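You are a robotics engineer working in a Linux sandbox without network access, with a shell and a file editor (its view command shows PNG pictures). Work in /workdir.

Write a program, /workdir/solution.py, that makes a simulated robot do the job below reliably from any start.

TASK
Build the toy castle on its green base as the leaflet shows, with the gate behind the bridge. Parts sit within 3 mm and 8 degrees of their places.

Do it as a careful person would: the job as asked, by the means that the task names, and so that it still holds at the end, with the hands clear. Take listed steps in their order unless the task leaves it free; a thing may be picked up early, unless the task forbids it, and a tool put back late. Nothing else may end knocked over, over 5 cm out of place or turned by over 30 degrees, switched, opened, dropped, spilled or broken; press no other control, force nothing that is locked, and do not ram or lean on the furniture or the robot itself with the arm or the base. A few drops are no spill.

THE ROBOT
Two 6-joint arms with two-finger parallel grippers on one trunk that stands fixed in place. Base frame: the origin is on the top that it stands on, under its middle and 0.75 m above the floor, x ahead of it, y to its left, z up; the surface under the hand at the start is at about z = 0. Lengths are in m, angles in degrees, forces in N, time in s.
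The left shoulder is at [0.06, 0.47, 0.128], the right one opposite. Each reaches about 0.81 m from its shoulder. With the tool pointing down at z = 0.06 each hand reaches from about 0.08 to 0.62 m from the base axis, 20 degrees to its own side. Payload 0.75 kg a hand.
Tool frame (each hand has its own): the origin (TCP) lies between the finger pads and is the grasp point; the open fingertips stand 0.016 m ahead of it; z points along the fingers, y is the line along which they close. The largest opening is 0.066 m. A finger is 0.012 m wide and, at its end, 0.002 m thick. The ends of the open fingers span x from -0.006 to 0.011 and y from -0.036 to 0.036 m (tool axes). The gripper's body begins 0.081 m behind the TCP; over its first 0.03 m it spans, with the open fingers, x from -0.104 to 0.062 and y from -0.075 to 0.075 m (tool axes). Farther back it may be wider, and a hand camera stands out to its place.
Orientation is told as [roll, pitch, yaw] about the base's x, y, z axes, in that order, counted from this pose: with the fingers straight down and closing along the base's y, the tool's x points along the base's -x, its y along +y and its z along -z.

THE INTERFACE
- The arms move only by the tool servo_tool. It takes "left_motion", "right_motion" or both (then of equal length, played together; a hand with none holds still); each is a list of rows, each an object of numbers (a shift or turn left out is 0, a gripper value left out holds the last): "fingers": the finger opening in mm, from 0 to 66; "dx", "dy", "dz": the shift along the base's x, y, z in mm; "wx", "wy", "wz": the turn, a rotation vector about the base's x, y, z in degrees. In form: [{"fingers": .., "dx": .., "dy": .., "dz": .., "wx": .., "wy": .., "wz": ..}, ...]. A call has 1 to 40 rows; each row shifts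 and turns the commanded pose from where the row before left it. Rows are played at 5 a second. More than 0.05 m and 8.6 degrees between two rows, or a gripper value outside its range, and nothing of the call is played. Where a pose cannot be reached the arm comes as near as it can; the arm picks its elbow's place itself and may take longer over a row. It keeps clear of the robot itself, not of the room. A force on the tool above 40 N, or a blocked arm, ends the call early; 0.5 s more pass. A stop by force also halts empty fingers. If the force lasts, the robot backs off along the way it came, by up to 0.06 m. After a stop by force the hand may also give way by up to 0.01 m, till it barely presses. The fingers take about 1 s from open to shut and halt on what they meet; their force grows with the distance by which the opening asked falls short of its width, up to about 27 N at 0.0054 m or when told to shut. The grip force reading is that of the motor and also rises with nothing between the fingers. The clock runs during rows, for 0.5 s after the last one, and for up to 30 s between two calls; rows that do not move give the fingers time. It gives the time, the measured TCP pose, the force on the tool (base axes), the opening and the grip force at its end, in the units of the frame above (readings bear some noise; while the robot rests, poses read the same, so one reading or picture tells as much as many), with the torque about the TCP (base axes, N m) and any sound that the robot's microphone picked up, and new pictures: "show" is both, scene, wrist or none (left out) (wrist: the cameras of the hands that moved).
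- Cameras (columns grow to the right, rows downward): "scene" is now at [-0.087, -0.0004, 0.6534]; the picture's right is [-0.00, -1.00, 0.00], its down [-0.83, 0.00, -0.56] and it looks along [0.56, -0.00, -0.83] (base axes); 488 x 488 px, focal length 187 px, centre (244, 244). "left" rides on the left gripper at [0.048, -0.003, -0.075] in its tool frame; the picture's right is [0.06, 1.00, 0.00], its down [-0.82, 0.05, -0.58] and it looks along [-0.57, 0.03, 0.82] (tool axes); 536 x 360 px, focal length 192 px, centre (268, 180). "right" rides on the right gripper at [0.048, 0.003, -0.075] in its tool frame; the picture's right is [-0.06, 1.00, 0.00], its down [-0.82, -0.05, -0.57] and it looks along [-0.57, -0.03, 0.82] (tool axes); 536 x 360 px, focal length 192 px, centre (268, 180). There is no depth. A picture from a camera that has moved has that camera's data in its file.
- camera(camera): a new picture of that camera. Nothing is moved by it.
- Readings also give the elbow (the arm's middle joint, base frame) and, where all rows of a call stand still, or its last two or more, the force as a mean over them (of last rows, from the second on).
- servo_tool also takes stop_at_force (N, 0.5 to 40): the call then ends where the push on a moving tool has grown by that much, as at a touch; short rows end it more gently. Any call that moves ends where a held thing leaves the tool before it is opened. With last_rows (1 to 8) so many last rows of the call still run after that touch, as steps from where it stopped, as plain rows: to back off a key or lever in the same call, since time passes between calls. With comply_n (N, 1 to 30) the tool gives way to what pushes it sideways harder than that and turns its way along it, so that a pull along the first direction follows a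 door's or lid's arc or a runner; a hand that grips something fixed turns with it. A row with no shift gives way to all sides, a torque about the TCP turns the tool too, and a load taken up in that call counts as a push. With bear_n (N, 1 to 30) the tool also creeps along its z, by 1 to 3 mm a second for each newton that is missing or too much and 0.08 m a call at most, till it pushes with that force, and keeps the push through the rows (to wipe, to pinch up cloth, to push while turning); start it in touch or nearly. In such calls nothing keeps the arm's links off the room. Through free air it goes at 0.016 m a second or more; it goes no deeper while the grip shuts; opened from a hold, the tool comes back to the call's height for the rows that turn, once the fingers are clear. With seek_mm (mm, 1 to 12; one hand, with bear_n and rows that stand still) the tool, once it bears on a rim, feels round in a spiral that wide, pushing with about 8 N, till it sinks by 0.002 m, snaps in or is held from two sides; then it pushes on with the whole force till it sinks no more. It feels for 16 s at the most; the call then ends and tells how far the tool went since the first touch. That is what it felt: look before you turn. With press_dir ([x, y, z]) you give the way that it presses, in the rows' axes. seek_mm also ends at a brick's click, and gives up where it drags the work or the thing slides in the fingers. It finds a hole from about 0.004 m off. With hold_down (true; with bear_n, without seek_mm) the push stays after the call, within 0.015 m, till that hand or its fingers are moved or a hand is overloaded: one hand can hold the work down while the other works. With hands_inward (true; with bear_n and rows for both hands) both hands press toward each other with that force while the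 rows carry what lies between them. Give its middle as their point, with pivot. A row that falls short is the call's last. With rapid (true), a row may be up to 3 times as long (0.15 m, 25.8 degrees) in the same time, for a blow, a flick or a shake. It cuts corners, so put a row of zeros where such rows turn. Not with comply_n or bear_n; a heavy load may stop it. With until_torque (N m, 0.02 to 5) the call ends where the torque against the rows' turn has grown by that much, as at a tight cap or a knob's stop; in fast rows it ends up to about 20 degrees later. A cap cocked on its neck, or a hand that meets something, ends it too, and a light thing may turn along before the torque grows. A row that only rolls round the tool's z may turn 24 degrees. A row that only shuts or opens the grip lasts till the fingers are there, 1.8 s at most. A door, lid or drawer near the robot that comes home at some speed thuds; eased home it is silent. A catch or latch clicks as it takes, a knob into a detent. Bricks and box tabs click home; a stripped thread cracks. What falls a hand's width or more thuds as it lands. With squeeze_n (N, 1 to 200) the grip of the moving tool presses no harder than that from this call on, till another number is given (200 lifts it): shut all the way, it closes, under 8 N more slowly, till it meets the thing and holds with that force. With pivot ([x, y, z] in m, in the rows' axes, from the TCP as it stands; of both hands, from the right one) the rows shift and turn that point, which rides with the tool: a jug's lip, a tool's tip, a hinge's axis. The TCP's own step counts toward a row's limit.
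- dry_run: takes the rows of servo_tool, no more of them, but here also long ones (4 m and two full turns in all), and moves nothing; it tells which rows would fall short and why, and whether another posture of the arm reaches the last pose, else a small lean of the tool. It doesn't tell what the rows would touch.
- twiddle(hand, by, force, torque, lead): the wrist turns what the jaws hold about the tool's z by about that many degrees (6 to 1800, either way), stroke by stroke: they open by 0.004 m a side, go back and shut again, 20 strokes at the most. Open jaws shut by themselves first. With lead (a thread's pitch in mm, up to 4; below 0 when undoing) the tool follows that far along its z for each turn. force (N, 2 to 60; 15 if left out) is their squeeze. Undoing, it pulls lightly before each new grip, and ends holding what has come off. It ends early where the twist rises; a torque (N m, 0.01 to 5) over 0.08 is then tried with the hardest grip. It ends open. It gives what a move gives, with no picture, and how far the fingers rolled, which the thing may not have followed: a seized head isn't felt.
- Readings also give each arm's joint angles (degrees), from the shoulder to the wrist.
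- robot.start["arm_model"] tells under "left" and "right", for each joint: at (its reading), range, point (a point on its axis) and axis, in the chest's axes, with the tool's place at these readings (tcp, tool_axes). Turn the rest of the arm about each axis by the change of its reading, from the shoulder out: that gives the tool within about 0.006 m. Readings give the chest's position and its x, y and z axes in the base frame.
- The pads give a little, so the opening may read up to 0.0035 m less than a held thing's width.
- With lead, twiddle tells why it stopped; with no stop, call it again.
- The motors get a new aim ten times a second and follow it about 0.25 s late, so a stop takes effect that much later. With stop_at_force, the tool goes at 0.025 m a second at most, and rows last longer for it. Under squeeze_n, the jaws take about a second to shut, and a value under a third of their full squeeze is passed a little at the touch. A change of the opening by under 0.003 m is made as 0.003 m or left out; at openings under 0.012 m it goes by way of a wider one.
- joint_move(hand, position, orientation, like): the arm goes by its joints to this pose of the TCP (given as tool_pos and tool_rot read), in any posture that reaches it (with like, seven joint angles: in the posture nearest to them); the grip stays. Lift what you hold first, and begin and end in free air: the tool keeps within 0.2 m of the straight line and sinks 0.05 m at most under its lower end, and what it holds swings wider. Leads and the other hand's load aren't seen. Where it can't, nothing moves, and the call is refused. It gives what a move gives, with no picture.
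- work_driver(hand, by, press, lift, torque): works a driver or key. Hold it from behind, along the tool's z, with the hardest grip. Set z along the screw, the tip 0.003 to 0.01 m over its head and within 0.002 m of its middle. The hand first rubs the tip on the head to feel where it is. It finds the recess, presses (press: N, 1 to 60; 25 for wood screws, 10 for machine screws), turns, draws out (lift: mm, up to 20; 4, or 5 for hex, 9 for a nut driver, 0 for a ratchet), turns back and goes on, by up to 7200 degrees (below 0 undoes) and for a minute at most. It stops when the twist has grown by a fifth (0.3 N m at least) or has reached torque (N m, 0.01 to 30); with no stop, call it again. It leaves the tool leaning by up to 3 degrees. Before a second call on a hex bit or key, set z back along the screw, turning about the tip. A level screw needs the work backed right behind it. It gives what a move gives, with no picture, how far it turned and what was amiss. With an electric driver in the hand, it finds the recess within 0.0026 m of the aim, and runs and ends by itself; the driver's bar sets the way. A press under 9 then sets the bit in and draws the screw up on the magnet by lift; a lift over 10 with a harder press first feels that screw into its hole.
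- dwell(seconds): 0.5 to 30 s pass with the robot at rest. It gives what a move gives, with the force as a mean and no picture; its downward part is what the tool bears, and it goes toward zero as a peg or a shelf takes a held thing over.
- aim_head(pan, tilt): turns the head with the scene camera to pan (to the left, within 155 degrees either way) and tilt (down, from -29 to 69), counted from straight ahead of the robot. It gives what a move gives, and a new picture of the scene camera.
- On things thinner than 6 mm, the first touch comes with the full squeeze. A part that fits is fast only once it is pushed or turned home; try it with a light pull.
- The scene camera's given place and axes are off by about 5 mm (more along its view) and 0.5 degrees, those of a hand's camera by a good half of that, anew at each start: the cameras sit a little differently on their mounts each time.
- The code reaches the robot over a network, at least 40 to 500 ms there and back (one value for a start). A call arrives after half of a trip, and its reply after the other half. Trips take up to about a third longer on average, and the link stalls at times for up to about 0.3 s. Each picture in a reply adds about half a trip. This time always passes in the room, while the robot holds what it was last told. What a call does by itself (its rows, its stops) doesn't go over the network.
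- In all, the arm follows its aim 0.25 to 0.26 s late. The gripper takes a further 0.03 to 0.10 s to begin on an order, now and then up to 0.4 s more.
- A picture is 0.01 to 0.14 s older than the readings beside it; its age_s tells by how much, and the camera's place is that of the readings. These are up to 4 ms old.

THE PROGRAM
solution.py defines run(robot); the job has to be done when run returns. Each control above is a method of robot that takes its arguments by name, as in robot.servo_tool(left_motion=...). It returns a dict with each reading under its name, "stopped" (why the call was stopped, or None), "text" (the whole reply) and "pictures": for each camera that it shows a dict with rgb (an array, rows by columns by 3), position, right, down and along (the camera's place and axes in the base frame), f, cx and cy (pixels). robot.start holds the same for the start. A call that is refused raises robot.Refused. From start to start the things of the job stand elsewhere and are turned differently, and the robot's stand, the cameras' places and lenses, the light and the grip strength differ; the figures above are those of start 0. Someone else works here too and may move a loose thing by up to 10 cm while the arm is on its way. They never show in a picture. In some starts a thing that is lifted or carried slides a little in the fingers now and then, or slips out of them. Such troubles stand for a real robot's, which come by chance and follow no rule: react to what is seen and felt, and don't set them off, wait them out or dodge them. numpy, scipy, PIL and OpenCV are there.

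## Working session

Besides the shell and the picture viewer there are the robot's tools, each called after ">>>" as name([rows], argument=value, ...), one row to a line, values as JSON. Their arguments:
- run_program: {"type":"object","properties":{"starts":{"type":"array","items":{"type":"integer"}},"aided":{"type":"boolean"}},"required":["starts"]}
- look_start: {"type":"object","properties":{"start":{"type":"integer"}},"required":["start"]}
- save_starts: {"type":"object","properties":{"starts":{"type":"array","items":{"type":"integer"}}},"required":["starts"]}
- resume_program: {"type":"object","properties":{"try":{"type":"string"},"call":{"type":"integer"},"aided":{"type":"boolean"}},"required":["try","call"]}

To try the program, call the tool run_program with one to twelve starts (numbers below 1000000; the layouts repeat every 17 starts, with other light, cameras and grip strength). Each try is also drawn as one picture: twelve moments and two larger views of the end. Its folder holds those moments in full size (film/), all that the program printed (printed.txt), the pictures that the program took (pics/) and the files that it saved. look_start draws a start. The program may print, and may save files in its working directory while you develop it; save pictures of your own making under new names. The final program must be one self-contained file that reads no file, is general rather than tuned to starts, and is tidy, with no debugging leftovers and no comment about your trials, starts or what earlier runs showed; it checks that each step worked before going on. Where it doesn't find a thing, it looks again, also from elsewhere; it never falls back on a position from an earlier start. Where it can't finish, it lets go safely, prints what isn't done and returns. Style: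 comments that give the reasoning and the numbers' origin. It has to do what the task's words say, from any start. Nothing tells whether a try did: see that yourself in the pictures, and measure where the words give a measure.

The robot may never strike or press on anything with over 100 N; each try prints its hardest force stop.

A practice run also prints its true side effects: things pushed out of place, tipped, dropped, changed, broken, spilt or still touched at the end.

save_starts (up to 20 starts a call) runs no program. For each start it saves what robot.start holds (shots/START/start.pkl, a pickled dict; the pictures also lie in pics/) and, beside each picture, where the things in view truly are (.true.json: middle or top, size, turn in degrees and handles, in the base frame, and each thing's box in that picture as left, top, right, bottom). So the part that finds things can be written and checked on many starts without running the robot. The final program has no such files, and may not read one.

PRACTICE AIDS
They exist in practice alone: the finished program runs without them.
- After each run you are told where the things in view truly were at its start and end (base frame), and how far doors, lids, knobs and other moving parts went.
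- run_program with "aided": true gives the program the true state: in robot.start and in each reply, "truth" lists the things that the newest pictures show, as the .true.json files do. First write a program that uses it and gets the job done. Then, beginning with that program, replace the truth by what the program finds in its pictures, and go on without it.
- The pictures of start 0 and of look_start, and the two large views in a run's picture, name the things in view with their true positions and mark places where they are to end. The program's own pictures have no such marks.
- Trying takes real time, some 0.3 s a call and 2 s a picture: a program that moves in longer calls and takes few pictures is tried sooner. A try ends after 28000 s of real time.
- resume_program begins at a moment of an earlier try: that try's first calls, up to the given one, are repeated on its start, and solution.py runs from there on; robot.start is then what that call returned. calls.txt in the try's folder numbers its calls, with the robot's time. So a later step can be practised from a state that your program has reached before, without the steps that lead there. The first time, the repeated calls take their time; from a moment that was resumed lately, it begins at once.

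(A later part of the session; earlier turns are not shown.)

```bash
cd /workdir; cat src/c_vision.py; cat dev/xlib.py
```

```text
from a_geom import *  #DEV


# ---------------------------------------------------------------------------------------------
# Vision: poses are found by laying the shapes' edges on the edges in the pictures.
# ---------------------------------------------------------------------------------------------

class Body:
    """Something with a pose: a part, a hand or a camera. It moves along with its parent."""

    def __init__(self, T, shape=None, parent=None):
        self.T, self.shape, self.parent = T, shape, parent

    def line(self):
        return [self] + (self.parent.line() if self.parent else [])

    def middle(self):
        return carry(self.T, self.shape.middle) if self.shape else self.T[:3, 3]

    def cast(self, eye, rays):
        return self.shape.cast(carry(inverse(self.T), eye), rays @ self.T[:3, :3])


class View(Body):
    """A picture and the pose of the camera that took it."""

    def __init__(self, picture, T, parent=None):
        super().__init__(T, None, parent)
        self.rgb = picture["rgb"].astype(np.float32)
        self.f = picture["f"]
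        self.centre = np.array([picture["cx"], picture["cy"]]) - 0.5  # pixel middles are whole
        self.hidden = np.zeros(self.rgb.shape[:2], np.uint8)
        smooth = cv2.GaussianBlur(self.rgb, (0, 0), 0.6)
        self.slopes = [cv2.Scharr(smooth, -1, *order) / 32 for order in ((1, 0), (0, 1))]
        # Slope of an edge that is just clearly there: the grain plus 2 % of the brightness.
        self.faint = 2.0 + 0.02 * cv2.blur(self.rgb.mean(2), (5, 5))
        self.maps = {}

    def pixels(self, local):
        """Pixels of points given in the camera's axes."""
        return self.centre + self.f * local[..., :2] / np.maximum(local[..., 2:], 1.0)

    def project(self, points):
        return self.pixels(carry(inverse(self.T), points))

    def rays(self, pixels):
        flat = (np.asarray(pixels, float) - self.centre) / self.f
        return flat @ self.T[:3, :2].T + self.T[:3, 2]

    def index(self, pixels):
        """Row and column of each pixel, and whether it is in the picture and not hidden."""
        height, width = self.hidden.shape
        column = np.clip(np.rint(pixels[..., 0]), 0, width - 1).astype(int)
        row = np.clip(np.rint(pixels[..., 1]), 0, height - 1).astype(int)
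        inside = (column > 2) & (column < width - 3) & (row > 2) & (row < height - 3)
        return row, column, inside & (self.hidden[row, column] == 0)

    def hide(self, body, margin):
        """Blank out what a body covers, and `margin` pixels round it."""
        cover = np.zeros_like(self.hidden)
        for solid in body.shape.solids:
            local = carry(inverse(self.T) @ body.T, solid.corners)
            front, back = local[local[:, 2] >= 5], local[local[:, 2] < 5]
            cut = [a + (b - a) * (a[2] - 5) / (a[2] - b[2]) for a in front for b in back]
            if len(front):
                outline = self.pixels(np.vstack([front, *cut])).round().astype(np.int32)
                cv2.fillConvexPoly(cover, cv2.convexHull(outline), 1)
        self.hidden |= cv2.dilate(cover, np.ones((2 * margin + 1,) * 2, np.uint8))
        self.maps = {}

    def edge_points(self, body, others, spacing=3.0):
        """The points on the body's edges that this camera sees, about `spacing` pixels apart:
        their numbers in the shape, their pixels, the edges' normals and the length each stands for."""
        shape = body.shape
        to_camera = inverse(self.T) @ body.T
        sight = shape.points - inverse(to_camera)[:3, 3]
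        facing = [(sight * side).sum(1) < 0 for side in (shape.left, shape.right)]
        local = carry(to_camera, shape.points)
        pixels = self.pixels(local)
        keep = np.where(shape.soft, facing[0] != facing[1], True) & (local[:, 2] > 15)
        ids = np.flatnonzero(keep & self.index(pixels)[2])
        along = self.pixels(local[ids] + shape.steps[ids] @ to_camera[:3, :3].T) - pixels[ids]
        length = np.linalg.norm(along, axis=1)
        thin = np.diff(np.cumsum(length) // spacing, prepend=-1) > 0
        ids, along, length = ids[thin], along[thin], np.maximum(length[thin], spacing)
        rays = carry(body.T, shape.points[ids] + 0.15 * shape.out[ids]) - self.T[:3, 3]
        seen = np.ones(len(ids), bool)
        for other in [body] + [b for b in others if b is not body]:
            seen[seen] = other.cast(self.T[:3, 3], rays[seen])[0] > 1
        return ids[seen], pixels[ids[seen]], unit(along[seen, ::-1] * [-1, 1]), length[seen]

    def edges_near(self, pixels, normals, reach):
        """For each point the four clearest edges along its normal: distances and clearness (0..1)."""
        step = max(0.5, reach / 10)
        ts = np.arange(-reach - step, reach + 1.5 * step, step)
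        line = pixels[:, None] + ts[:, None] * normals[:, None]
        across = along = 0
        for aside in (-1.5, 0, 1.5):
            at = (line + aside * (normals[:, ::-1] * [-1, 1])[:, None]).astype(np.float32)
            gx, gy = (cv2.remap(s, at, None, cv2.INTER_CUBIC) / 3 for s in self.slopes)
            across = across + gx * normals[:, :1, None] + gy * normals[:, 1:, None]
            along = along + gy * normals[:, :1, None] - gx * normals[:, 1:, None]
        across, along = np.linalg.norm(across, axis=2), np.linalg.norm(along, axis=2)
        before, here, after = across[:, :-2], across[:, 1:-1], across[:, 2:]
        row, column, usable = self.index(line[:, 1:-1])
        peak = (here > before) & (here >= after) & (here > 2 * along[:, 1:-1]) & usable
        place = ts[1:-1] + step * (after - before) / np.maximum(4 * here - 2 * before - 2 * after, 1e-6)
        # A sharpened picture has a halo beside each edge: a peak next to a far higher one is not real.
        crest = cv2.dilate(across, np.ones((1, 2 * round(2.5 / step) + 1), np.uint8))[:, 1:-1]
        clear = peak * here ** 2 / (here ** 2 + self.faint[row, column] ** 2) * np.minimum(1, 2 * here / (crest + 1e-6)) ** 2
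        best = np.argsort(-clear, axis=1)[:, :4]
        return np.take_along_axis(place * peak, best, 1), np.take_along_axis(clear, best, 1)

    def edge_map(self, spread):
        """For eight directions, how near each pixel is to a clear edge of that direction (0..1)."""
        if spread not in self.maps:
            gx, gy = self.slopes
            xx, yy, xy = (cv2.blur((a * b).sum(2), (3, 3)) for a, b in ((gx, gx), (gy, gy), (gx, gy)))
            power = np.hypot(xx - yy, 2 * xy)
            angle = np.arctan2(2 * xy, xx - yy)
            clear = power / (power + 4 * self.faint ** 2) * (self.hidden == 0)
            layers = []
            for k in range(8):
                layer = clear * np.maximum(np.cos(angle - k * np.pi / 4), 0) ** 2
                layer = cv2.dilate(layer.astype(np.float32), np.ones((spread, spread), np.uint8))
                layers.append(cv2.GaussianBlur(layer, (0, 0), 0.3 * spread))
            self.maps[spread] = np.array(layers)
        return self.maps[spread]

    def scores(self, local, normals, spread):
        """How well each set of edge points (camera axes, one set a row) lies on the picture's edges."""
        layer = np.rint(np.arctan2(normals[:, 1], normals[:, 0]) * 8 / np.pi).astype(int) % 8
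        row, column, usable = self.index(self.pixels(local))
        return np.where(usable, self.edge_map(spread)[layer, row, column], 0.25).mean(-1)


class Match:
    """The bodies' edge points in one view, each with the picture's edges near it."""

    def __init__(self, view, bodies, reach):
        self.view, self.bodies = view, bodies
        found = [view.edge_points(body, bodies) for body in bodies]
        self.owner = np.concatenate([np.full(len(f[0]), k) for k, f in enumerate(found)])
        self.ids, self.pixels, self.normals, self.length = map(np.concatenate, zip(*found))
        self.places, self.clear = np.zeros((2, 0, 4))
        self.trust = np.ones(len(self.ids))
        if not len(self.ids):
            return
        self.places, self.clear = view.edges_near(self.pixels, self.normals, reach)
        # Edges that run side by side (the two rims of a chamfer) melt into one in the picture.
        # Trust those less, and leave an edge in the picture to the model's edge nearest to it.
        a, b = cKDTree(self.pixels).query_pairs(5.0, output_type="ndarray").T
        a, b = np.r_[a, b], np.r_[b, a]
        gap = ((self.pixels[b] - self.pixels[a]) * self.normals[a]).sum(1)
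        beside = (np.abs((self.normals[a] * self.normals[b]).sum(1)) > 0.9) & (np.abs(gap) > 0.4)
        self.room = np.full((2, len(self.ids)), 9.0)
        np.minimum.at(self.room, ((gap[beside] > 0).astype(int), a[beside]), np.abs(gap[beside]))
        self.trust = np.clip(self.room.min(0) / 4, 0.3, 1) ** 2
        if reach <= 2.5:
            self.clear *= (self.places > -self.room[0, :, None] / 2 - 0.2) & (self.places < self.room[1, :, None] / 2 + 0.2)

    def points(self):
        return np.vstack([carry(body.T, body.shape.points[self.ids[self.owner == k]])
                          for k, body in enumerate(self.bodies)])

    def misses(self, tolerance):
        """At the present poses: the points, how far each is from its best edge, the belief in that
        pairing, and how the miss grows as the point moves."""
        points = self.points()
        local = carry(inverse(self.view.T), points)
        moved = ((self.view.pixels(local) - self.pixels) * self.normals).sum(1)
        miss = moved[:, None] - self.places
        belief = self.clear / (1 + (miss / tolerance) ** 2) ** 2
        best = belief.argmax(1)[:, None]
        miss, belief = (np.take_along_axis(x, best, 1)[:, 0] for x in (miss, belief))
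        slope = np.c_[self.normals, -(self.normals * local[:, :2]).sum(1) / local[:, 2]]
        return points, miss, belief, slope * self.view.f / local[:, 2:] @ self.view.T[:3, :3].T


class Fit:
    """Moves the bodies in `free` until their edges, and those of the rest, lie on the pictures'.

    `free` maps a body, a hand or a view to the doubt in its pose (three shifts, three turns, base
    axes, against its parent). Each stage looks for edges within a narrower reach (pixels)."""

    def __init__(self, views, bodies, free, reaches=(6, 3.5, 2, 2)):
        self.movers = list(free)
        self.riders = {x for thing in [*views, *bodies] for x in thing.line()}
        self.prior = 1 / np.concatenate([np.broadcast_to(free[m], 6) for m in self.movers]) ** 2
        self.gone = np.zeros(len(self.prior))
        for reach in reaches:
            self.matches = [Match(view, bodies, reach) for view in views]
            for _ in range(4):
                self.improve(max(0.7, reach * 0.4))

    def rows(self, match, points, slope):
        """How each miss grows with each mover's six numbers."""
        J = np.zeros((len(points), len(self.prior)))
        for k, mover in enumerate(self.movers):
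            carried = np.array([mover in body.line() for body in match.bodies], float)
            sign = carried[match.owner] - (mover in match.view.line())
            lever = np.radians(np.cross(points - mover.middle(), slope))
            J[:, 6 * k:6 * k + 6] = sign[:, None] * np.c_[slope, lever]
        return J

    def improve(self, tolerance):
        self.information, pull = np.diag(self.prior), self.prior * self.gone
        for match in self.matches:
            points, miss, belief, slope = match.misses(tolerance)
            # Errors are alike along an edge: 20 pixels of it count as one reading, good to 0.25.
            weight = belief * match.trust * match.length / 20 / 0.25 ** 2
            J = self.rows(match, points, slope)
            self.information = self.information + J.T @ (J * weight[:, None])
            pull = pull + J.T @ (weight * miss)
        step = -np.linalg.solve(self.information, pull)
        self.gone += step
        motions = {m: nudge(s, m.middle()) for m, s in zip(self.movers, step.reshape(-1, 6))}
        for rider in self.riders:
            for link in rider.line():
                if link in motions:
                    rider.T = motions[link] @ rider.T

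    def quality(self, *bodies):
        """Share of these bodies' visible edges that lies on edges in the pictures, and their length."""
        good = total = 0.0
        for match in self.matches:
            mine = np.array([not bodies or body in bodies for body in match.bodies])[match.owner]
            weight = match.length * match.trust * mine
            good += weight @ np.minimum(1, 1.5 * match.misses(1.2)[2])
            total += weight.sum()
        return good / max(total, 1.0), total


def grid(*axes):
    return np.array(list(itertools.product(*axes)), float)


def span(half, step):
    return np.arange(-(half // step), half // step + 1) * step


def peaks(options, scores, apart, count):
    """The best options, no two of them nearer than `apart`."""
    chosen, scores = [], scores.copy()
    while len(chosen) < count and scores.max() > -np.inf:
        chosen.append(options[scores.argmax()])
        scores[np.linalg.norm(options - chosen[-1], axis=1) < apart] = -np.inf
    return chosen


def aim_guesses(view, bodies, others, half, count=3):
    """Likely poses of a camera that may be turned by up to `half` degrees from where it is thought."""
    found = [(body, *view.edge_points(body, others, 6.0)) for body in bodies]
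    local = carry(inverse(view.T), np.vstack([carry(b.T, b.shape.points[ids]) for b, ids, *_ in found]))
    normals = np.vstack([f[3] for f in found])
    if len(local) < 10:
        return []
    some = np.unique(np.linspace(0, len(local) - 1, 220).astype(int))
    options = grid([0], [0], span(1.5 * half, 7), span(half, 0.8), span(half, 0.8), span(0.7 * half, 2))
    turns = Rotation.from_rotvec(options[:, 3:], degrees=True).as_matrix().astype(np.float32)
    moved = (local[some] - options[:, None, :3]).astype(np.float32) @ turns
    scores = view.scores(moved, normals[some], 5)
    return [view.T @ pose(o[:3], turn(o[3:])) for o in peaks(options * [1, 1, 0.1, 1, 1, 0.3], scores, 2.0, count)
            for o in [o / [1, 1, 0.1, 1, 1, 0.3]]]
import numpy as np, pickle, os, time
from scipy.spatial.transform import Rotation as Rot
R0=np.diag([-1.,1,-1])
def rot_of(rpy): return Rot.from_euler('xyz',rpy,degrees=True).as_matrix()@R0
def rv(v): return Rot.from_rotvec(np.radians(v)).as_matrix()
def lg(R): return np.degrees(Rot.from_matrix(R).as_rotvec())
LOG=[]
class X:
    def __init__(s,robot):
        s.r=robot; s.last=robot.start
        s.cmd={h:s.pose(h) for h in('left','right')}
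    def pose(s,h): return np.array(s.last[h+'_tool_pos']),rot_of(s.last[h+'_tool_rot'])
    def rec(s,tag,r):
        s.last={**s.last,**r}
        LOG.append((tag,{h:(c[0].copy(),c[1].copy()) for h,c in s.cmd.items()},r))
    def go(s,h,p,R=None,fingers=None,step=0.03,ang=6,hold=2,tag='',**kw):
        p0,Ra=s.cmd[h]; p=np.array(p,float); R=Ra if R is None else R
        w=lg(R@Ra.T); d=p-p0
        n=int(max(1,np.ceil(np.linalg.norm(d)/step),np.ceil(np.linalg.norm(w)/ang)))
        row=dict(zip(['dx','dy','dz','wx','wy','wz'],map(float,[*(d*1000/n),*(w/n)])))
        if fingers is not None: row['fingers']=fingers
        rows=[row]*n+[{'dx':0.}]*hold
        while rows:
            k=dict(kw)
            if len(rows)>40: k.pop('show',None)
            r=s.r.servo_tool(**{h+'_motion':rows[:40]},**k); rows=rows[40:]
        s.cmd[h]=(p,R); s.rec(tag,r)
        q,Q=s.pose(h)
        print(tag,h,'t',r['time_s'],'cmd',np.round(p*1000,1),'err',np.round((q-p)*1000,1),np.round(lg(Q@R.T),1),'F',r[h+'_ft_force'],'w',r[h+'_grip_width'],r['stopped'])
        return r
    def save(s):
        pickle.dump(LOG,open('log.pkl','wb'))
def down(yaw=0,pitch=0,roll=0):
    # pitch>0 leans the fingers forward (toward the side the camera looks to)
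    return rv([0,0,yaw])@rv([0,-pitch,0])@rv([roll,0,0])@R0
L1,L2,L3,A0=0.30594,0.3,0.2,11.31
SH={'left':np.array([0.06,0.47,0.128]),'right':np.array([0.06,-0.47,0.128])}
SG={'left':-1,'right':1}
def Ry(a): return rv([0,a,0])
def Rz(a): return rv([0,0,a])
def fk(h,q):
    s=SG[h]; A=Rz(s*q[0]); e=SH[h]+A@Ry(q[1]+A0)@[0,0,L1]; B=A@Ry(q[1]+q[2]); w=e+B@[0,0,L2]
    R=B@Rz(s*q[3])@Ry(q[4])@Rz(s*q[5]); return w+R[:,2]*L3,R
def ik(h,p,R):
    s=SG[h]; w=p-R[:,2]*L3-SH[h]; d=np.linalg.norm(w)
    if d>L1+L2-1e-4: return None
    a=np.degrees(np.arctan2(w[1],w[0])); el=np.degrees(np.arccos((d*d-L1*L1-L2*L2)/(2*L1*L2)))
    up=np.degrees(np.arctan2(np.hypot(w[0],w[1]),w[2])-np.arccos((d*d+L1*L1-L2*L2)/(2*L1*d)))
    q1=up-A0; q2=el+A0; M=(Rz(a)@Ry(q1+q2)).T@R
    q4=np.degrees(np.arccos(np.clip(M[2,2],-1,1))); q3=np.degrees(np.arctan2(M[1,2],M[0,2])); q5=np.degrees(np.arctan2(M[2,1],-M[2,0]))
    return np.array([s*a,q1,q2,s*q3,q4,s*q5])
def okq(q): return q is not None and -100<q[1]<68 and 25<q[2]<172 and abs(q[3])<170 and 8<q[4]<123 and abs(q[5])<170
CAM={'left':np.array([0.048,-0.003,-0.075]),'right':np.array([0.048,0.003,-0.075])}
def view(h,tgt,dist,yaw,pitch,off=17):
    R=down(yaw,pitch); d=R@[-np.sin(np.radians(off)),0,np.cos(np.radians(off))]
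    return np.array(tgt)-d*dist-R@CAM[h],R
```

```bash
cd /workdir; cat dev/pm.py; cat dev/cal.py; cat ld.py; cat dev/tri.py
```

```text
from cal import *
def nominal(h):
    s=1 if h=='left' else -1
    z=unit(np.array([-0.5735,0.0343*s,0.8184])); x=np.array([0.0597*s,0.9982,0]); x=unit(x-z*(x@z))
    return pose((47.5,-3*s,-75.6),np.c_[x,np.cross(z,x),z])
def finger_lines(s):
    f=lambda *p:[(x,s*y,z) for x,y,z in p]+[(1,0,0)]
    return Shape([],[f((-1.8,0.1,16.3),(-22.1,5.7,-40)),f((8.1,0.1,16.3),(-1.8,0.1,16.3)),f((8.1,1.9,16.3),(16.2,19.5,-24.4)),f((24.4,9,-43.1),(24.4,22,-43.1))],1.0)
def finger_solid(s):
    f=lambda L:[(x,s*y,z) for x,y,z in L]
    return Shape([Solid(f([(8.1,0.1,16.3),(-1.8,0.1,16.3),(8.1,1.9,16.3),(-1.8,1.9,16.3),(-25,6.5,-48),(21,5,-38),(19,25,-37),(-24,26,-48)]),'black'),
      box('black',(-24,24.6),(s*5.6,s*27),(-43,-56)),box('black',(-20,19),(s*6,s*36),(-56,-81))],spacing=30)
FL=[finger_lines(1),finger_lines(-1)]; FS=[finger_solid(1),finger_solid(-1)]
def fingers(sh,w,T=np.eye(4)): return [Body(T@pose((0,s*w/2,0)),x) for s,x in zip((1,-1),sh)]
def mount(p,h,w):
    v=View(p,nominal(h)); bs=fingers(FL,w)
    f=[(b,*v.edge_points(b,[],4.0)) for b in bs]
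    loc=carry(inverse(v.T),np.vstack([carry(b.T,b.shape.points[i]) for b,i,*_ in f])); nr=np.vstack([x[3] for x in f])
    o=grid(span(8,1),span(8,1),span(9,1.5)); sc=v.scores(loc-o[:,None],nr,5); v.T=v.T@pose(o[sc.argmax()])
    F=Fit([v],bs,{v:[3,3,3,.25,.25,.25]}); return v.T,F.quality()
def mounts(L):
    r=L[0][2]; return {h:mount(r['pictures'][h],h,r[h+'_grip_width']*1000)[0] for h in('left','right')}
def wview(P,M):
    i,t,h,p,r=P
    hand=Body(tool(r,h)); v=View(p,hand.T@M[h],hand); v.read=hand.T.copy(); v.tag=(i,t,h); v.r=r
    for b in fingers(FS,r[h+'_grip_width']*1000,hand.T): v.hide(b,3)
    v.hidden[-8:]=1
    return v
def polar(r,a): return (r*np.cos(np.radians(a)),r*np.sin(np.radians(a)))
def base(P):
    plate=[]
    for z,w in((0,P.w),(P.h-P.bev,P.w),(P.h,P.w-2*P.bev)):
        for k in range(6):
            for s in(-1,1): plate.append((*(turn(0,0,60*k)@[w/2,s*(w/2*np.tan(np.pi/6)-P.cut),0])[:2],z))
    so=[Solid(plate,'green',35)]
    for a in(0,120,240): so.append(hexagon('green',(P.h,P.sw),(P.sz,P.sw),(P.st,P.stw),at=polar(P.R,a)))
    so.append(hexagon('green',(P.h,P.kw),(P.kz,P.kw),(P.kt,P.ktw)))
    for x in(P.p1,P.p2): so.append(cylinder('green',(P.h,P.pw),(P.pz,P.pw),(P.pt,P.ptw),at=(x,0)))
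    n=(0,0,1); h=P.h
    li=polyline([(*polar(P.tri,a),h) for a in(0,120,240,360)],n)
    li+=[((P.m1,-70,h),(P.m1,70,h),n),((P.m2,-80,h),(P.m2,80,h),n)]
    li+=polyline([(-123,P.py,h),(P.px,P.py,h),(P.px,-P.py,h),(-123,-P.py,h)],n)
    return so,li
BASE=dict(w=251,h=14,bev=1,cut=7,R=84,sw=45,sz=22,st=24,stw=41,kw=24,kz=24,kt=26,ktw=20,p1=-62,p2=-92,pw=6,pz=22,pt=24,ptw=3,tri=72,m1=-55,m2=-90,px=-94,py=21)
BASE.update(w=251.15,h=12,bev=0.6,cut=4,R=85,sw=44.6,sz=21.85,st=24.1,stw=40.8,kw=26.6,kz=23.9,kt=26.2,ktw=23,p1=-65,p2=-95,pw=5.7,pz=20.5,pt=22,ptw=3.4,tri=85,m1=-61.3,m2=-94.3,px=-97.7,py=20.3)
def tower(P):
    so=[hexagon('grey',(0,P.w),(P.h,P.w)),hexagon('grey',(P.h,P.pw),(P.pz,P.pw),(P.pt,P.ptw))]
    for a in(-30,30):
        for s in(-1,1):
            R=turn(0,0,a); xs=(P.w/2-0.5,P.rx)
            so.append(Solid([R@[x,s*y,z] for x in xs for y in(P.ri,P.ro) for z in(0,P.rz)],'grey'))
            so.append(Solid([R@[x,s*(y+f),z] for x in xs for y in(P.ri,P.ro) for z,f in((P.rz,0),(P.rt,P.fl))],'grey'))
    return so,[]
TOWER=dict(w=52,h=62,pw=44.6,pz=68,pt=70,ptw=40.8,rx=33,ri=7,ro=9,rz=46,rt=50,fl=1)
def turret(P):
    return [hexagon('cream',(0,P.w),(P.h,P.w)),hexagon('cream',(P.h,P.cw),(P.ct,P.cw)),cylinder('cream',(P.ct,P.pw),(P.pz,P.pw),(P.pt,P.ptw))],[]
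TURRET=dict(w=52,h=44,cw=56,ct=49,pw=14,pz=67,pt=69,ptw=11)
def keep(P):
    return [hexagon('white',(0,P.w),(P.h,P.w)),hexagon('white',(P.h,P.cw),(P.ct,P.cw)),cylinder('white',(P.ct,P.pw),(P.pz,P.pw),(P.pt,P.ptw))],[]
KEEP=dict(w=35,h=122,cw=40,ct=128,pw=6,pz=138,pt=140,ptw=4)
def flag(P):
    return [cylinder('red',(0,P.dw),(P.dz,P.dw)),cylinder('red',(P.dz,P.sw),(P.sz,P.sw),(P.st,P.stw)),cylinder('red',(P.st,P.pw),(P.top,P.pw)),
            Solid([(x,y,z) for x,z in((1.5,P.f0),(1.5,P.f1),(P.fx,P.fz)) for y in(-P.ft,P.ft)],'red')],[]
FLAG=dict(dw=23,dz=4,sw=14,sz=17,st=20,stw=8,pw=5,top=70,f0=50,f1=69,fx=30.5,fz=60,ft=0.8)
def merlons(P,c): return [box(c,(x-P.mw,x+P.mw),(-P.t,P.t),(P.h,P.top)) for x in(-P.m2,-P.m1,P.m1,P.m2)]
def batt(P): return [box('grey',(-P.l,P.l),(-P.t,P.t),(0,P.h))]+merlons(P,'grey'),[]
BATT=dict(l=47,t=6,h=50,top=58,mw=6.3,m1=10,m2=29.5)
def gate(P):
    so=[box('beige',(s*P.a,s*P.l),(-P.t,P.t),(0,P.h)) for s in(-1,1)]
    so+=[Solid([(s*x,y,z) for x,z in((P.a,P.a0),(P.a,P.h),(P.ax,P.h),(P.ax,P.a1)) for y in(-P.t,P.t)],'beige') for s in(-1,1)]
    so+=[box('beige',(-P.ax,P.ax),(-P.t,P.t),(P.a1,P.h))]
    return so+merlons(P,'beige'),[]
GATE=dict(BATT,a=15,a0=26,a1=35,ax=5)
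def bridge(P):
    so=[box('brown',(-P.l,P.l),(-P.i,P.i),(0,P.d))]+[box('brown',(-P.l,P.l),(s*P.i,s*P.o),(0,P.h)) for s in(-1,1)]
    li=[]
    for x in(-P.hx,P.hx):
        for z,n in((P.d,1),(0,-1)):
            c=rings([(z,P.hw)],12,(x,0)); li+=polyline(c+c[:1],(0,0,n))
    return so,li
BRIDGE=dict(l=28,i=18,o=22,d=6,h=18,hx=15,hw=7.5)
def roof(P): return [hexagon('dark',(0,P.w),(P.z,P.w2),(P.top,0))],[]
ROOF=dict(w=70.5,z=1,w2=71,top=99)
def roof(P): return [hexagon('dark',(0,P.w),(P.top,P.tw))],[]
ROOF=dict(w=71,top=99,tw=1)
KIND={'castle base':'base','grey tower':'tower','cream turret':'turret','white keep':'keep','red flag':'flag','beige gate':'gate','grey battlement':'batt','brown bridge':'bridge','brown roof':'roof'}
def truth_pose(t):
    k=KIND[t['name']]; c=np.array(t['centre'])*1000; y=t['yaw']
    off={'tower':(3.5,1.5,0),'flag':(9.5,0,0)}.get(k,(0,0,0)); p=c-turn(0,0,y)@off; p[2]=t['foot_top_z'][0]*1000
    return k,pose(p,yaw=y+{'base':90,'tower':30,'turret':90,'keep':90,'bridge':90}.get(k,0))
def lock(v,bs,half=7):
    best=None; rel=inverse(v.T)@v.parent.T
    for g in aim_guesses(v,bs,bs,half):
        v.T=g; v.parent.T=v.T@rel
        F=Fit([v],bs,{v.parent:[10,10,10,5,5,5]},(8,5,3,2)); q=F.quality()[0]
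        if best is None or q>best[0]: best=(q,v.T,v.parent.T)
    q,v.T,v.parent.T=best; return q
def seek(v,b,half=18,rots=None):
    T0=b.T.copy(); c=[]
    for w in (rots if rots is not None else grid(span(5,5),span(5,5),span(5,5))):
        b.T=T0; b.T=nudge(np.r_[0,0,0,w],b.middle())@T0; i,px,nr,ln=v.edge_points(b,[],5.0)
        if len(i)<10: continue
        loc=carry(inverse(v.T)@b.T,b.shape.points[i]); o=grid(span(half,2),span(half,2),span(half,6))
        o=o@np.linalg.qr(np.c_[unit(loc.mean(0)),[1,0,0],[0,1,0]])[0][:,[1,2,0]].T
        sc=v.scores((loc+o[:,None]).astype('f4'),nr,5); c.append((sc.max(),shifted(b.T,v.T[:3,:3]@o[sc.argmax()])))
    best=None
    for s,T in sorted(c,key=lambda x:-x[0])[:3]:
        b.T=T; F=Fit([v],[b],{b:[10,10,10,5,5,5]},(6,4,2.5,2)); q=F.quality()[0]
        if best is None or q>best[0]: best=(q,b.T)
    b.T=best[1]; return best[0]
def windows(r,hw,z0,z1):
    li=[]
    for k in range(6):
        R=turn(0,0,30+60*k); o=[(hw*np.cos(a),z1+hw*np.sin(a)) for a in np.radians(np.arange(0,181,45))]
        o=[(hw,z0)]+o+[(-hw,z0),(hw,z0)]; li+=polyline([R@[r,y,z] for y,z in o],R[:,0])
    return li
def mouth(w,sides=6,z=0):
    c=rings([(z,w)],sides); return polyline(c+c[:1],(0,0,-1))
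_t,_k,_f=turret,keep,flag
def turret(P): return _t(P)[0],windows(P.w/2,P.ww,P.w0,P.w1)+mouth(P.iw)
def keep(P): return _k(P)[0],windows(P.w/2,P.ww,P.w0,P.w1)+mouth(P.iw)
def flag(P): return [cylinder('red',(0,P.dw),(P.dz,P.dw)),cylinder('red',(P.dz,P.sw),(P.st,P.sw)),cylinder('red',(P.st,P.pw),(P.top,P.pw)),
            Solid([(x,y,z) for x,z in((1.5,P.f0),(1.5,P.f1),(P.fx,P.fz)) for y in(-0.6,0.6)],'red')],mouth(P.iw,12)
TURRET=dict(w=52,h=40,cw=56,ct=45,pw=13.7,pz=67,pt=69,ptw=11,ww=4.5,w0=11,w1=24,iw=46)
KEEP=dict(w=34.2,h=119.5,cw=40.2,ct=127.8,pw=6,pz=138,pt=140,ptw=3.6,ww=3,w0=94,w1=106,iw=28)
FLAG=dict(dw=23.4,dz=3,sw=14.4,st=18,pw=4.8,top=70,f0=47.5,f1=68,fx=30.4,fz=58,iw=7.5)
def bridge(P):
    so=[box('brown',(-P.dl,P.dl),(-P.i,P.i),(0,P.d))]+[box('brown',(-P.l,P.l),(s*P.i,s*P.o),(0,P.h)) for s in(-1,1)]
    li=[]
    for x in(-P.hx,P.hx):
        for z,n in((P.d,1),(0,-1)):
            c=rings([(z,P.hw)],12,(x,0)); li+=polyline(c+c[:1],(0,0,n))
    return so,li
BRIDGE=dict(l=28,dl=27.5,i=18.3,o=21.8,d=5.2,h=17.5,hx=15,hw=7.7)
def roof(P): return [hexagon('dark',(0,P.w),(P.top,P.tw))],[]
ROOF=dict(w=70.5,top=99,tw=3.5)
TOWER=dict(w=52,h=61.8,pw=44.7,pz=67.8,pt=70,ptw=40.9,rx=32.9,ri=6.7,ro=9.2,rz=49,rt=55,fl=1)
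BATT.update(t=5.9,mw=6,m1=10.15,m2=30.4); GATE.update(t=5.9,mw=6,m1=10.15,m2=30.4,a=16.5,a0=24,a1=36,ax=4.3)
"""parametric bundle adjustment for measuring the shapes"""
import sys; sys.path.insert(0,'/workdir'); sys.path.insert(0,'/workdir/src'); sys.path.insert(0,'/workdir/dev')
from ld import *
from c_vision import *
import a_geom
from tri import tool,campose
np.set_printoptions(precision=2,suppress=True,linewidth=170)
class Lite:
    def __init__(s,corners,colour=None,smooth=0): s.corners=np.asarray(corners,float)
def allpts(fn,P):
    keep=a_geom.Solid; g=fn.__globals__; kg=g['Solid']; a_geom.Solid=Lite; g['Solid']=Lite
    try: so,li=fn(P)
    finally: a_geom.Solid=keep; g['Solid']=kg
    return np.vstack([s.corners for s in so]+[np.array(li,float).reshape(-1,3,3)[:,:2].reshape(-1,3)])
class D(dict):
    __getattr__=dict.__getitem__
class PShape:
    def __init__(s,fn,P,free=None,spacing=2.0):
        s.fn,s.P,s.spacing=fn,D(P),spacing; s.free=list(P) if free is None else free; s.P0=dict(P); s.build()
    def build(s):
        so,li=s.fn(s.P); s.shape=Shape(so,li,s.spacing); A=allpts(s.fn,s.P)
        ij=[];o=0
        for x in so:
            f=lambda p:o+int(np.argmin(np.abs(x.corners-p).sum(1)))
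            ij+=[(f(e[0]),f(e[1])) for e in x.edges()]; o+=len(x.corners)
        ij+=[(o+2*k,o+2*k+1) for k in range(len(li))]
        ij=np.array(ij)[s.shape.edge]; a,b=A[ij[:,0]],A[ij[:,1]]
        t=(np.linalg.norm(s.shape.points-a,axis=1)/np.linalg.norm(b-a,axis=1))[:,None]
        s.dP=[]
        for k in s.free:
            Q=D(s.P); Q[k]+=0.01; dA=(allpts(s.fn,Q)-A)/0.01
            s.dP.append(dA[ij[:,0]]*(1-t)+dA[ij[:,1]]*t)
        s.dP=np.array(s.dP).reshape(len(s.free),len(t),3)
def bundle(groups,free,pshapes,reaches,psd=3.0,inner=3):
    """groups: list of (view,bodies). free: mover->sd. bodies carry .ps (PShape) optionally"""
    F=Fit.__new__(Fit); F.movers=list(free); F.riders={x for v,bs in groups for t in [v,*bs] for x in t.line()}
    F.prior=1/np.concatenate([np.broadcast_to(free[m],6) for m in F.movers])**2; n=len(F.prior); F.gone=np.zeros(n)
    off={};m=n
    for ps in pshapes: off[ps]=m; m+=len(ps.free)
    for reach in reaches:
        F.matches=[Match(v,bs,reach) for v,bs in groups]; tol=max(0.7,0.4*reach); tot=np.zeros(m-n)
        for it in range(inner):
            H=np.diag(np.r_[F.prior,np.full(m-n,1/psd**2)]); g=np.r_[F.prior*F.gone,(np.array([ps.P[k]-ps.P0[k] for ps in pshapes for k in ps.free])+tot)/psd**2]
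            for mt in F.matches:
                if not len(mt.ids): continue
                pts,miss,bel,slope=mt.misses(tol); w=bel*mt.trust*mt.length/20/0.25**2
                ids=[k for k,mv in enumerate(F.movers) if mv in mt.view.line() or any(mv in b.line() for b in mt.bodies)]
                G=Fit.__new__(Fit); G.movers=[F.movers[k] for k in ids]; G.prior=np.zeros(6*len(ids))
                Jp=np.zeros((len(pts),m-n))
                for k,b in enumerate(mt.bodies):
                    ps=getattr(b,'ps',None)
                    if ps in off:
                        sel=mt.owner==k; Jp[sel,off[ps]-n:off[ps]-n+len(ps.free)]=np.einsum('pnk,nk->np',ps.dP[:,mt.ids[sel]],slope[sel]@b.T[:3,:3])
                J=np.c_[G.rows(mt,pts,slope),Jp]; cols=np.r_[(np.array(ids,int)[:,None]*6+np.arange(6)).ravel(),np.arange(n,m)]
                H[np.ix_(cols,cols)]+=J.T@(J*w[:,None]); g[cols]+=J.T@(w*miss)
            step=-np.linalg.solve(H,g); F.gone+=step[:n]; tot+=step[n:]
            mo={mv:nudge(s,mv.middle()) for mv,s in zip(F.movers,step[:n].reshape(-1,6))}
            for r in F.riders:
                for l in r.line():
                    if l in mo: r.T=mo[l]@r.T
            for ps in pshapes:
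                ps.shape.points=ps.shape.points+np.einsum('pnk,p->nk',ps.dP,step[off[ps]:off[ps]+len(ps.free)])
        qs=[]
        for mt in F.matches:
            w=mt.length*mt.trust; qs.append(w@np.minimum(1,1.5*mt.misses(1.2)[2])/max(w.sum(),1))
        for ps in pshapes:
            for i,k in enumerate(ps.free): ps.P[k]+=tot[off[ps]-n+i]
            ps.build()
        for r in F.riders:
            if getattr(r,'ps',None): r.shape=r.ps.shape
    sd=np.sqrt(np.diag(np.linalg.inv(H)))
    for ps in pshapes: print(ps.fn.__name__,', '.join(f'{k}={ps.P[k]:.2f}({sd[off[ps]+i]:.2f})' for i,k in enumerate(ps.free)))
    return np.array(qs)
def pbody(ps,T,parent=None):
    b=Body(T,ps.shape,parent); b.ps=ps; return b
def overlay(view,bodies,sc=2,crop=None,ga=0.7,dots=True):
    im=(255*(view.rgb/255.)**ga).astype('u1'); im[view.hidden>0]=im[view.hidden>0]*0.7+np.array([0,0,40])
    flip=im.shape[0]==360
    mt=Match(view,bodies,2); px=mt.pixels+0.5
    if flip: im=im[::-1,::-1]; px=np.array([536,360])-px
    if crop=='auto' and len(px): crop=(*np.maximum(px.min(0)-12,0).astype(int),*(px.max(0)+12).astype(int))
    if crop is not None and crop!='auto': im=im[crop[1]:crop[3],crop[0]:crop[2]]; px=px-crop[:2]
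    if sc>50: sc=sc/max(im.shape[:2])
    im=cv2.resize(np.ascontiguousarray(im),None,fx=sc,fy=sc,interpolation=cv2.INTER_CUBIC)
    if len(px) and dots:
        bel=mt.misses(1.2)[2]
        for p,b in zip(px*sc-0.5,bel): cv2.circle(im,tuple((p*16).astype(int)),14,(0,255,255) if b>0.35 else (255,0,255),-1,cv2.LINE_AA,4)
    return im
import pickle,numpy as np,cv2
def load(run):
    L=pickle.load(open(f'/workdir/runs/{run}/log.pkl','rb')); last={}; out=[]
    for t,c,r in L:
        last={**last,'pictures':{},**r}; out.append((t,c,last))
    return out
def pics(L,tag=None):
    out=[]
    for i,(t,c,r) in enumerate(L):
        for cam,p in (r.get('pictures') or {}).items():
            if tag is None or t==tag or (tag.endswith('*') and t.startswith(tag[:-1])): out.append((i,t,cam,p,r))
    return out
def sheet(ims,out,cols,sc=1,labels=None):
    ims=[cv2.resize(np.ascontiguousarray(i),None,fx=sc,fy=sc,interpolation=cv2.INTER_CUBIC) for i in ims]
    if labels:
        for i,l in zip(ims,labels): cv2.putText(i,str(l),(3,14),0,0.5,(255,255,0),1)
    H=max(i.shape[0] for i in ims);W=max(i.shape[1] for i in ims)
    ims=[cv2.copyMakeBorder(i,0,H-i.shape[0],0,W-i.shape[1],0) for i in ims]
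    while len(ims)%cols: ims.append(ims[0]*0)
    cv2.imwrite(out,np.vstack([np.hstack(ims[i:i+cols]) for i in range(0,len(ims),cols)])[:,:,::-1])
def grid(im,x0,y0,x1,y1,sc,ga=1.0,step=20):
    """upright crop with pixel grid (upright coords: u'=536-u, v'=360-v; pixel edges at integers)"""
    c=(255*(im[::-1,::-1][y0:y1,x0:x1]/255.)**ga).astype('u1')
    c=cv2.resize(c,None,fx=sc,fy=sc,interpolation=cv2.INTER_CUBIC)
    for x in range(-(-x0//step)*step,x1,step):
        cv2.putText(c,str(x),(int((x-x0)*sc)-10,10),0,0.35,(255,255,0),1)
        for y in range(-(-y0//step)*step,y1,step): cv2.circle(c,(int((x-x0)*sc),int((y-y0)*sc)),1,(0,255,255),-1)
    for y in range(-(-y0//step)*step,y1,step): cv2.putText(c,str(y),(0,int((y-y0)*sc)+4),0,0.35,(255,255,0),1)
    return c
import sys; sys.path.insert(0,'/workdir'); sys.path.insert(0,'/workdir/src')
from ld import *
from a_geom import *
R0=np.diag([-1.,1,-1])
def tool(r,h): return pose(np.array(r[h+'_tool_pos'])*1000,Rotation.from_euler('xyz',r[h+'_tool_rot'],degrees=True).as_matrix()@R0)
def campose(p): return pose(np.array(p['position'])*1000,np.array([p['right'],p['down'],p['along']]).T)
if __name__=='__main__':
    np.set_printoptions(precision=4,suppress=True)
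    for s in range(0,17,4):
        d=pickle.load(open(f'/workdir/shots/{s}/start.pkl','rb'))
        for h in('left','right'): M=inverse(tool(d,h))@campose(d['pictures'][h]); print(s,h,M[:3,3].round(1),M[:3,2],M[:3,0])
    M=inverse(tool(d,'left'))@campose(d['pictures']['left'])
    def ray(u,v): return M[:3,:3]@[(536-u-268)/191.7,(360-v-180)/191.7,1]
    for n,a,b in [('tipnear',(207,220.5),(255,222.5)),('tipfar',(211,204),(256.5,205.5)),('top',(161,52),(231.5,55)),('c',(137,31),(222,33.5)),('hole top',(143.7,47.5),(227.5,51.5)),('hole tip',(196.5,192),(250,194)),('knee',(128.5,140.5),(222.5,144)),('scr',(56.5,73.5),(191,78)),('knee2',(124,177),(220,181.5)),('rnd',(39,137),(184,142))]:
        ra,rb=ray(*a),ray(*b); A=np.c_[ra,-rb]; t=np.linalg.lstsq(A,np.array([0,(66-13.8)/2,0]),rcond=None)
        print(n,(M[:3,3]+ra*t[0][0]).round(1),np.sqrt(t[1]).round(2))
    ims=[]
    for h in ('left','right'):
        acc=0
        for s in range(17):
            d=pickle.load(open(f'/workdir/shots/{s}/start.pkl','rb')); g=d['pictures'][h]['rgb'].max(2).astype('f4')
            acc=acc+(g<55)/17
        ims.append(np.dstack([(acc*255).astype('u1')]*3)[::-1,::-1][:260])
    sheet(ims,'/workdir/tmp/a.png',2,1.5)
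```

View /workdir/start0/pics/000_scene.png

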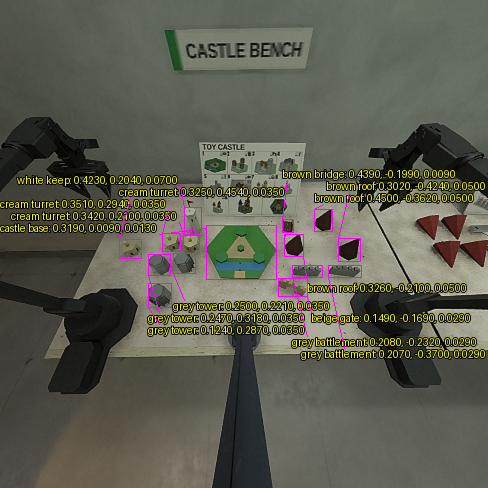

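```bash
cd /workdir; cat dev/e2.py; head -c 5000 runs/004_start1/printed.txt; ls runs/004_start1 runs/004_start1/film | head -40
```

```text
def run(robot):
    x=X(robot); x.rec('start',robot.start)
    T={}
    for t in robot.start['truth']:
        T.setdefault(t['name'],[]).append(t)
    def go(h,p,R=None,**k):
        p=np.array(p,float); p0,Ra=x.cmd[h]; R=Ra if R is None else R
        for f in np.linspace(0.1,1,10):
            q=ik(h,p0+(p-p0)*f,rv(f*lg(R@Ra.T))@Ra)
            if not okq(q): print('UNREACH',h,k.get('tag'),f,p,q); return None
        r=x.go(h,p,R,**k)
        if r['stopped']: x.cmd[h]=x.pose(h)
        return r
    def fine(h,p,R,n=2):
        for i in range(n):
            q,Q=x.pose(h); go(h,x.cmd[h][0]+p-q,tag='fine')
    def shot(h,tag): x.rec(tag,robot.camera(camera=h))
    home={'left':np.array([0.25,0.33,0.26]),'right':np.array([0.25,-0.33,0.26])}
    try:
        for h in home: go(h,home[h],down(0,0),tag='home')
        b=np.array([0.333,0,0.016])
        for h,s in (('right',1),('left',-1)):
            for tg,d,yaw,pitch in ((b,0.25,60*s,15),(b,0.17,20*s,20),(b+[-0.04,-0.07*s,0],0.14,30*s,30),(b+[-0.09,0,0],0.15,10*s,30),(b+[0.04,0,0],0.16,10*s,25)):
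                p,R=view(h,tg,d,yaw,pitch)
                go(h,[p[0],p[1],0.2],R,tag='over'); go(h,p,R,tag='base',show='wrist'); go(h,[p[0],p[1],0.2],R,tag='over')
            go(h,home[h],down(0,0),tag='home')
        jobs=[('left','tower',[0.194,0.204,0.05],-76,66),('left','turret',[0.346,0.325,0.03],-2,66),('left','keep',[0.433,0.207,0.115],3,66),('left','flag',[0.447,0.28,0.025],-70,45),
              ('right','gate',[0.218,-0.185,0.048],104,45),('right','batt',[0.157,-0.271,0.048],108,45),('right','bridge',[0.409,-0.213,0.022],-20,66),('right','roof',[0.323,-0.332,0.04],0,66)]
        for h,name,p,yaw,op in jobs:
            o='left' if h=='right' else 'right'; s=SG[h]
            p=np.array(p); R=down(yaw,0); hi=np.array([p[0],p[1],0.2 if name!='keep' else 0.22])
            go(h,hi,R,fingers=op,tag=name+'_hi')
            go(h,p+[0,0,0.07],R,tag=name+'_pre'); fine(h,p+[0,0,0.07],R); shot(h,name+'_pre')
            go(h,x.cmd[h][0]-[0,0,0.065],R,tag=name+'_at',step=0.015); fine(h,p,R); shot(h,name+'_at')
            keep=x.cmd[h][0].copy()
            r=robot.servo_tool(**{h+'_motion':[{'fingers':0}]*6},squeeze_n=12); x.rec('close',r); print('closed',r[h+'_grip_width'],r[h+'_gripper_force'])
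            go(h,hi+[0,0,0.03],R,tag=name+'_held',show='wrist',step=0.02)
            depth={'tower':0.02,'turret':0.01,'keep':0.07,'flag':0.0,'gate':0.02,'batt':0.02,'bridge':0.01,'roof':0.02}[name]
            ext={'tower':0.04,'turret':0.03,'keep':0.05,'flag':0.03,'gate':0.045,'batt':0.045,'bridge':0.02,'roof':0.04}[name]
            C=np.array([0.2,-0.04*s,0.21])
            go(h,[0.22,-0.25*s,0.3],down(60*s,0),tag='mid')
            vp,vR=view(o,C,0.125+ext,-75*s,62)
            go(o,vp+[0,0.06*s,0.03],vR,tag='viewer')
            first=True
            for yw,pt,roll in ((70,0,0),(70,0,-60),(70,0,-120),(70,0,60),(80,40,0),(90,75,0),(90,75,-50),(90,60,-100)):
                Rh=down(yw*s,pt)@Rz(-roll*s)
                go(h,C-Rh[:,2]*depth,Rh,tag='present')
                if first: go(o,vp,vR,tag='viewer'); first=False
                shot(o,name+'_shown')
            go(o,vp+[0,0.06*s,0.03],vR,tag='viewer'); go(o,home[o],down(0,0),tag='home')
            go(h,[0.22,-0.25*s,0.3],down(60*s,0),tag='mid')
            if name=='keep': hi[:2]=keep[:2]=(0.34,0.54)
            go(h,hi+[0,0,0.03],R,tag='back'); go(h,keep+[0,0,0.002],R,tag='down',step=0.015)
            go(h,x.cmd[h][0],R,fingers=op,hold=5,tag='open'); go(h,hi,R,tag='up')
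            go(h,home[h],down(0,0),fingers=66,tag='home')
    finally:
        x.save()
home left t 2.7 cmd [250. 330. 260.] err [0.4 0.9 2. ] [ 0.6 -0.  -0.2] F [3.7, -2.0, 3.6] w 0.066 None
home right t 5.3 cmd [ 250. -330.  260.] err [0.3 1.3 2.7] [-0.2 -0.4 -0.1] F [0.0, 0.0, 1.1] w 0.066 None
over right t 8.9 cmd [302.2 -59.3 200. ] err [-0.9 -4.5 -5.9] [-0.8  0.4 -0.3] F [-3.5, -5.6, -1.3] w 0.066 None
base right t 10.6 cmd [302.2 -59.3 168. ] err [ 0.6 -2.1 -0.5] [-0.  -0.1 -0.3] F [0.6, 0.1, 2.5] w 0.066 None
over right t 12.6 cmd [302.2 -59.3 200. ] err [-1.1 -1.  -7.9] [-0.8  0.4 -0. ] F [-2.0, -4.3, -2.3] w 0.066 None
over right t 15.3 cmd [304.4 -13.6 200. ] err [-2.  -1.9 -5.2] [-0.7 -0.1 -0.1] F [-2.6, -6.8, -2.7] w 0.066 None
base right t 17.5 cmd [304.4 -13.6  97.7] err [-1.8 -2.1 -2. ] [-0.2 -0.3 -0.4] F [0.8, 2.0, 2.3] w 0.066 None
over right t 19.9 cmd [304.4 -13.6 200. ] err [ -1.3  -0.9 -19. ] [-2.1  0.3 -0.5] F [0.8, 0.0, -3.2] w 0.066 None
over right t 21.9 cmd [274.3 -84.3 200. ] err [ 0.1  2.  -8.9] [-1.  -0.  -0.6] F [1.5, 5.5, 1.5] w 0.066 None
base right t 24.3 cmd [274.3 -84.3  70.5] err [-0.8 -1.5  0.8] [ 0.1 -0.6 -0.3] F [1.4, 0.3, 2.4] w 0.066 None
over right t 26.9 cmd [274.3 -84.3 200. ] err [ -1.6  -1.8 -14.9] [-1.7  0.  -0.1] F [-0.4, 1.2, -3.8] w 0.066 None
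over right t 29.2 cmd [213.4  -8.3 200. ] err [-2.6 -2.  -4.5] [-1.  -0.4  0.1] F [-0.4, -7.0, -2.1] w 0.066 None
base right t 31.5 cmd [213.4  -8.3  77.3] err [-1.9 -0.7 -1.4] [-0.4 -0.5 -0.3] F [0.0, 1.1, 2.3] w 0.066 None
over right t 34.1 cmd [213.4  -8.3 200. ] err [ -1.8  -0.8 -15.4] [-2.2 -0.4 -0.4] F [0.4, -0.1, -3.9] w 0.066 None
over right t 36.5 cmd [342.1  -8.5 200. ] err [-1.9 -2.7 -5.3] [-0.8 -0.6 -0.3] F [-4.5, -8.0, -2.8] w 0.066 None
base right t 38.6 cmd [342.1  -8.5  87.2] err [-3.4 -0.6 -1.1] [-0.4 -0.6 -0.3] F [0.0, 0.9, 2.6] w 0.066 None
over right t 41.0 cmd [342.1  -8.5 200. ] err [ -2.1   1.5 -20.2] [-2.3  0.1 -0.1] F [0.1, 0.3, -2.2] w 0.066 None
home right t 44.8 cmd [ 250. -330.  260.] err [-0.4  2.4 -1.1] [-0.3 -0.5 -0.1] F [3.0, 1.9, 1.8] w 0.066 None
over left t 48.3 cmd [302.2  59.3 200. ] err [-1.3  2.7 -2.2] [0.4 0.  0.4] F [-3.8, 5.0, -2.4] w 0.066 None
base left t 50.1 cmd [302.2  59.3 168. ] err [-0.4  1.2  3.1] [-0.2 -0.4  0.4] F [0.2, -0.9, 3.1] w 0.066 None
over left t 52.0 cmd [302.2  59.3 200. ] err [-1.5  2.4 -7.9] [0.7 0.2 0.3] F [-1.3, 2.6, -2.9] w 0.066 None
over left t 54.9 cmd [304.4  13.6 200. ] err [-1.   2.6 -2.5] [ 0.8 -0.4 -0.2] F [-0.5, 4.3, -0.5] w 0.066 None
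base left t 57.1 cmd [304.4  13.6  97.7] err [0.3 0.8 0.7] [ 0.2 -0.6  0. ] F [1.0, -0.7, 1.6] w 0.066 None
over left t 59.5 cmd [304.4  13.6 200. ] err [ -0.2  -0.2 -17.1] [ 2.1 -0.   0. ] F [1.2, -1.6, -3.2] w 0.066 None
over left t 61.5 cmd [274.3  84.3 200. ] err [ 0.2 -1.7 -6.8] [ 1.2 -0.1  0.3] F [1.8, -6.1, 0.8] w 0.066 None
base left t 63.9 cmd [274.3  84.3  70.5] err [0.5 0.2 4.3] [-0.1 -0.7  0.4] F [0.0, -0.6, 1.7] w 0.066 None
over left t 66.5 cmd [274.3  84.3 200. ] err [ -1.4   0.3 -13. ] [ 1.7 -0.2  0.1] F [0.6, -0.6, -3.9] w 0.066 None
over left t 68.7 cmd [213.4   8.3 200. ] err [-1.1  3.1 -3.8] [ 1.1 -0.4 -0.3] F [-0.7, 6.1, -1.7] w 0.066 None
base left t 71.0 cmd [213.4   8.3  77.3] err [ 0.4 -0.5  3.6] [ 0.3 -0.6  0.5] F [0.6, -0.7, 1.9] w 0.066 None
over left t 73.6 cmd [213.4   8.3 200. ] err [ -0.7   1.4 -12.7] [ 2.2 -0.6  0.4] F [0.1, 0.8, -2.9] w 0.066 None
over left t 76.0 cmd [342.1   8.5 200. ] err [-1.3  1.4 -3.2] [ 0.8 -0.7  0.2] F [-2.7, 7.7, -2.5] w 0.066 None
base left t 78.2 cmd [342.1   8.5  87.2] err [-1.3  1.1  2.8] [ 0.3 -0.7  0.3] F [0.9, 0.4, 1.8] w 0.066 None
over left t 80.5 cmd [342.1   8.5 200. ] err [ -1.5   0.2 -17.7] [2.4 0.1 0.2] F [0.5, -0.5, -3.3] w 0.066 None
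home left t 84.3 cmd [250. 330. 260.] err [ 0.7 -1.4  1.8] [ 0.7 -0.6  0.1] F [3.8, -1.5, 1.8] w 0.066 None
tower_hi left t 88.3 cmd [194. 204. 200.] err [-0.7  6.   0.3] [0.2 0.1 0.4] F [-1.6, 4.5, -1.9] w 0.066 None
tower_pre left t 90.3 cmd [194. 204. 120.] err [1.  2.7 4.6] [-0.6 -0.2  0.4] F [0.1, -0.2, 2.7] w 0.066 None
fine left t 91.9 cmd [193.  201.3 115.4] err [0.6 2.5 3.8] [-0.6 -0.2  0.1] F [0.2, 0.6, 3.5] w 0.066 None
fine left t 93.5 cmd [193.4 201.5 116.2] err [0.2 2.4 2.6] [-0.4 -0.1  0.1] F [-0.2, 1.3, 1.3] w 0.066 None
tower_at left t 96.7 cmd [193.4 201.5  51.2] err [-0.7  0.8  4. ] [-0.5 -0.2  0.1] F [0.6, -1.0, 2.3] w 0.066 None
fine left t 98.4 cmd [194.7 203.2  46. ] err [-1.7  0.3  4.7] [-0.6 -0.2  0. ] F [0.3, -1.8, 2.0] w 0.066 None
fine left t 100.1 cmd [195.7 203.7  45.3] err [-1.8  0.5  4.5] [-0.7 -0.2 -0.1] F [0.3, -1.2, 1.9] w 0.066 None
closed 0.0516 9.5
tower_held left t 106.8 cmd [194. 204. 230.] err [ -1.1   2.6 -89. ] [0.6 0.6 0. ] F [0.0, 1.0, -0.9] w 0.0336 stopped in row 6 (left hand): the held thing left the tool; the commanded pose is now the measured one
mid left t 109.5 cmd [220. 250. 300.] err [-1.2 -3.6 -2.7] [ 0.5  0.5 -0.4] F [0.0, 0.3, -3.6] w 0.0 None
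viewer right t 114.1 cmd [183.9 -91.5 278.7] err [ 0.1  0.4 -1. ] [ 0.2  0.4 -0.3] F [-0.4, -runs/004_start1:
calls.txt
film
film.png
log.pkl
pics
printed.txt
solution.py

runs/004_start1/film:
00_0s.png
01_24s.png
02_64s.png
03_90s.png
04_144s.png
05_184s.png
06_263s.png
07_334s.png
08_466s.png
09_582s.png
10_763s.png
11_847s.png
```

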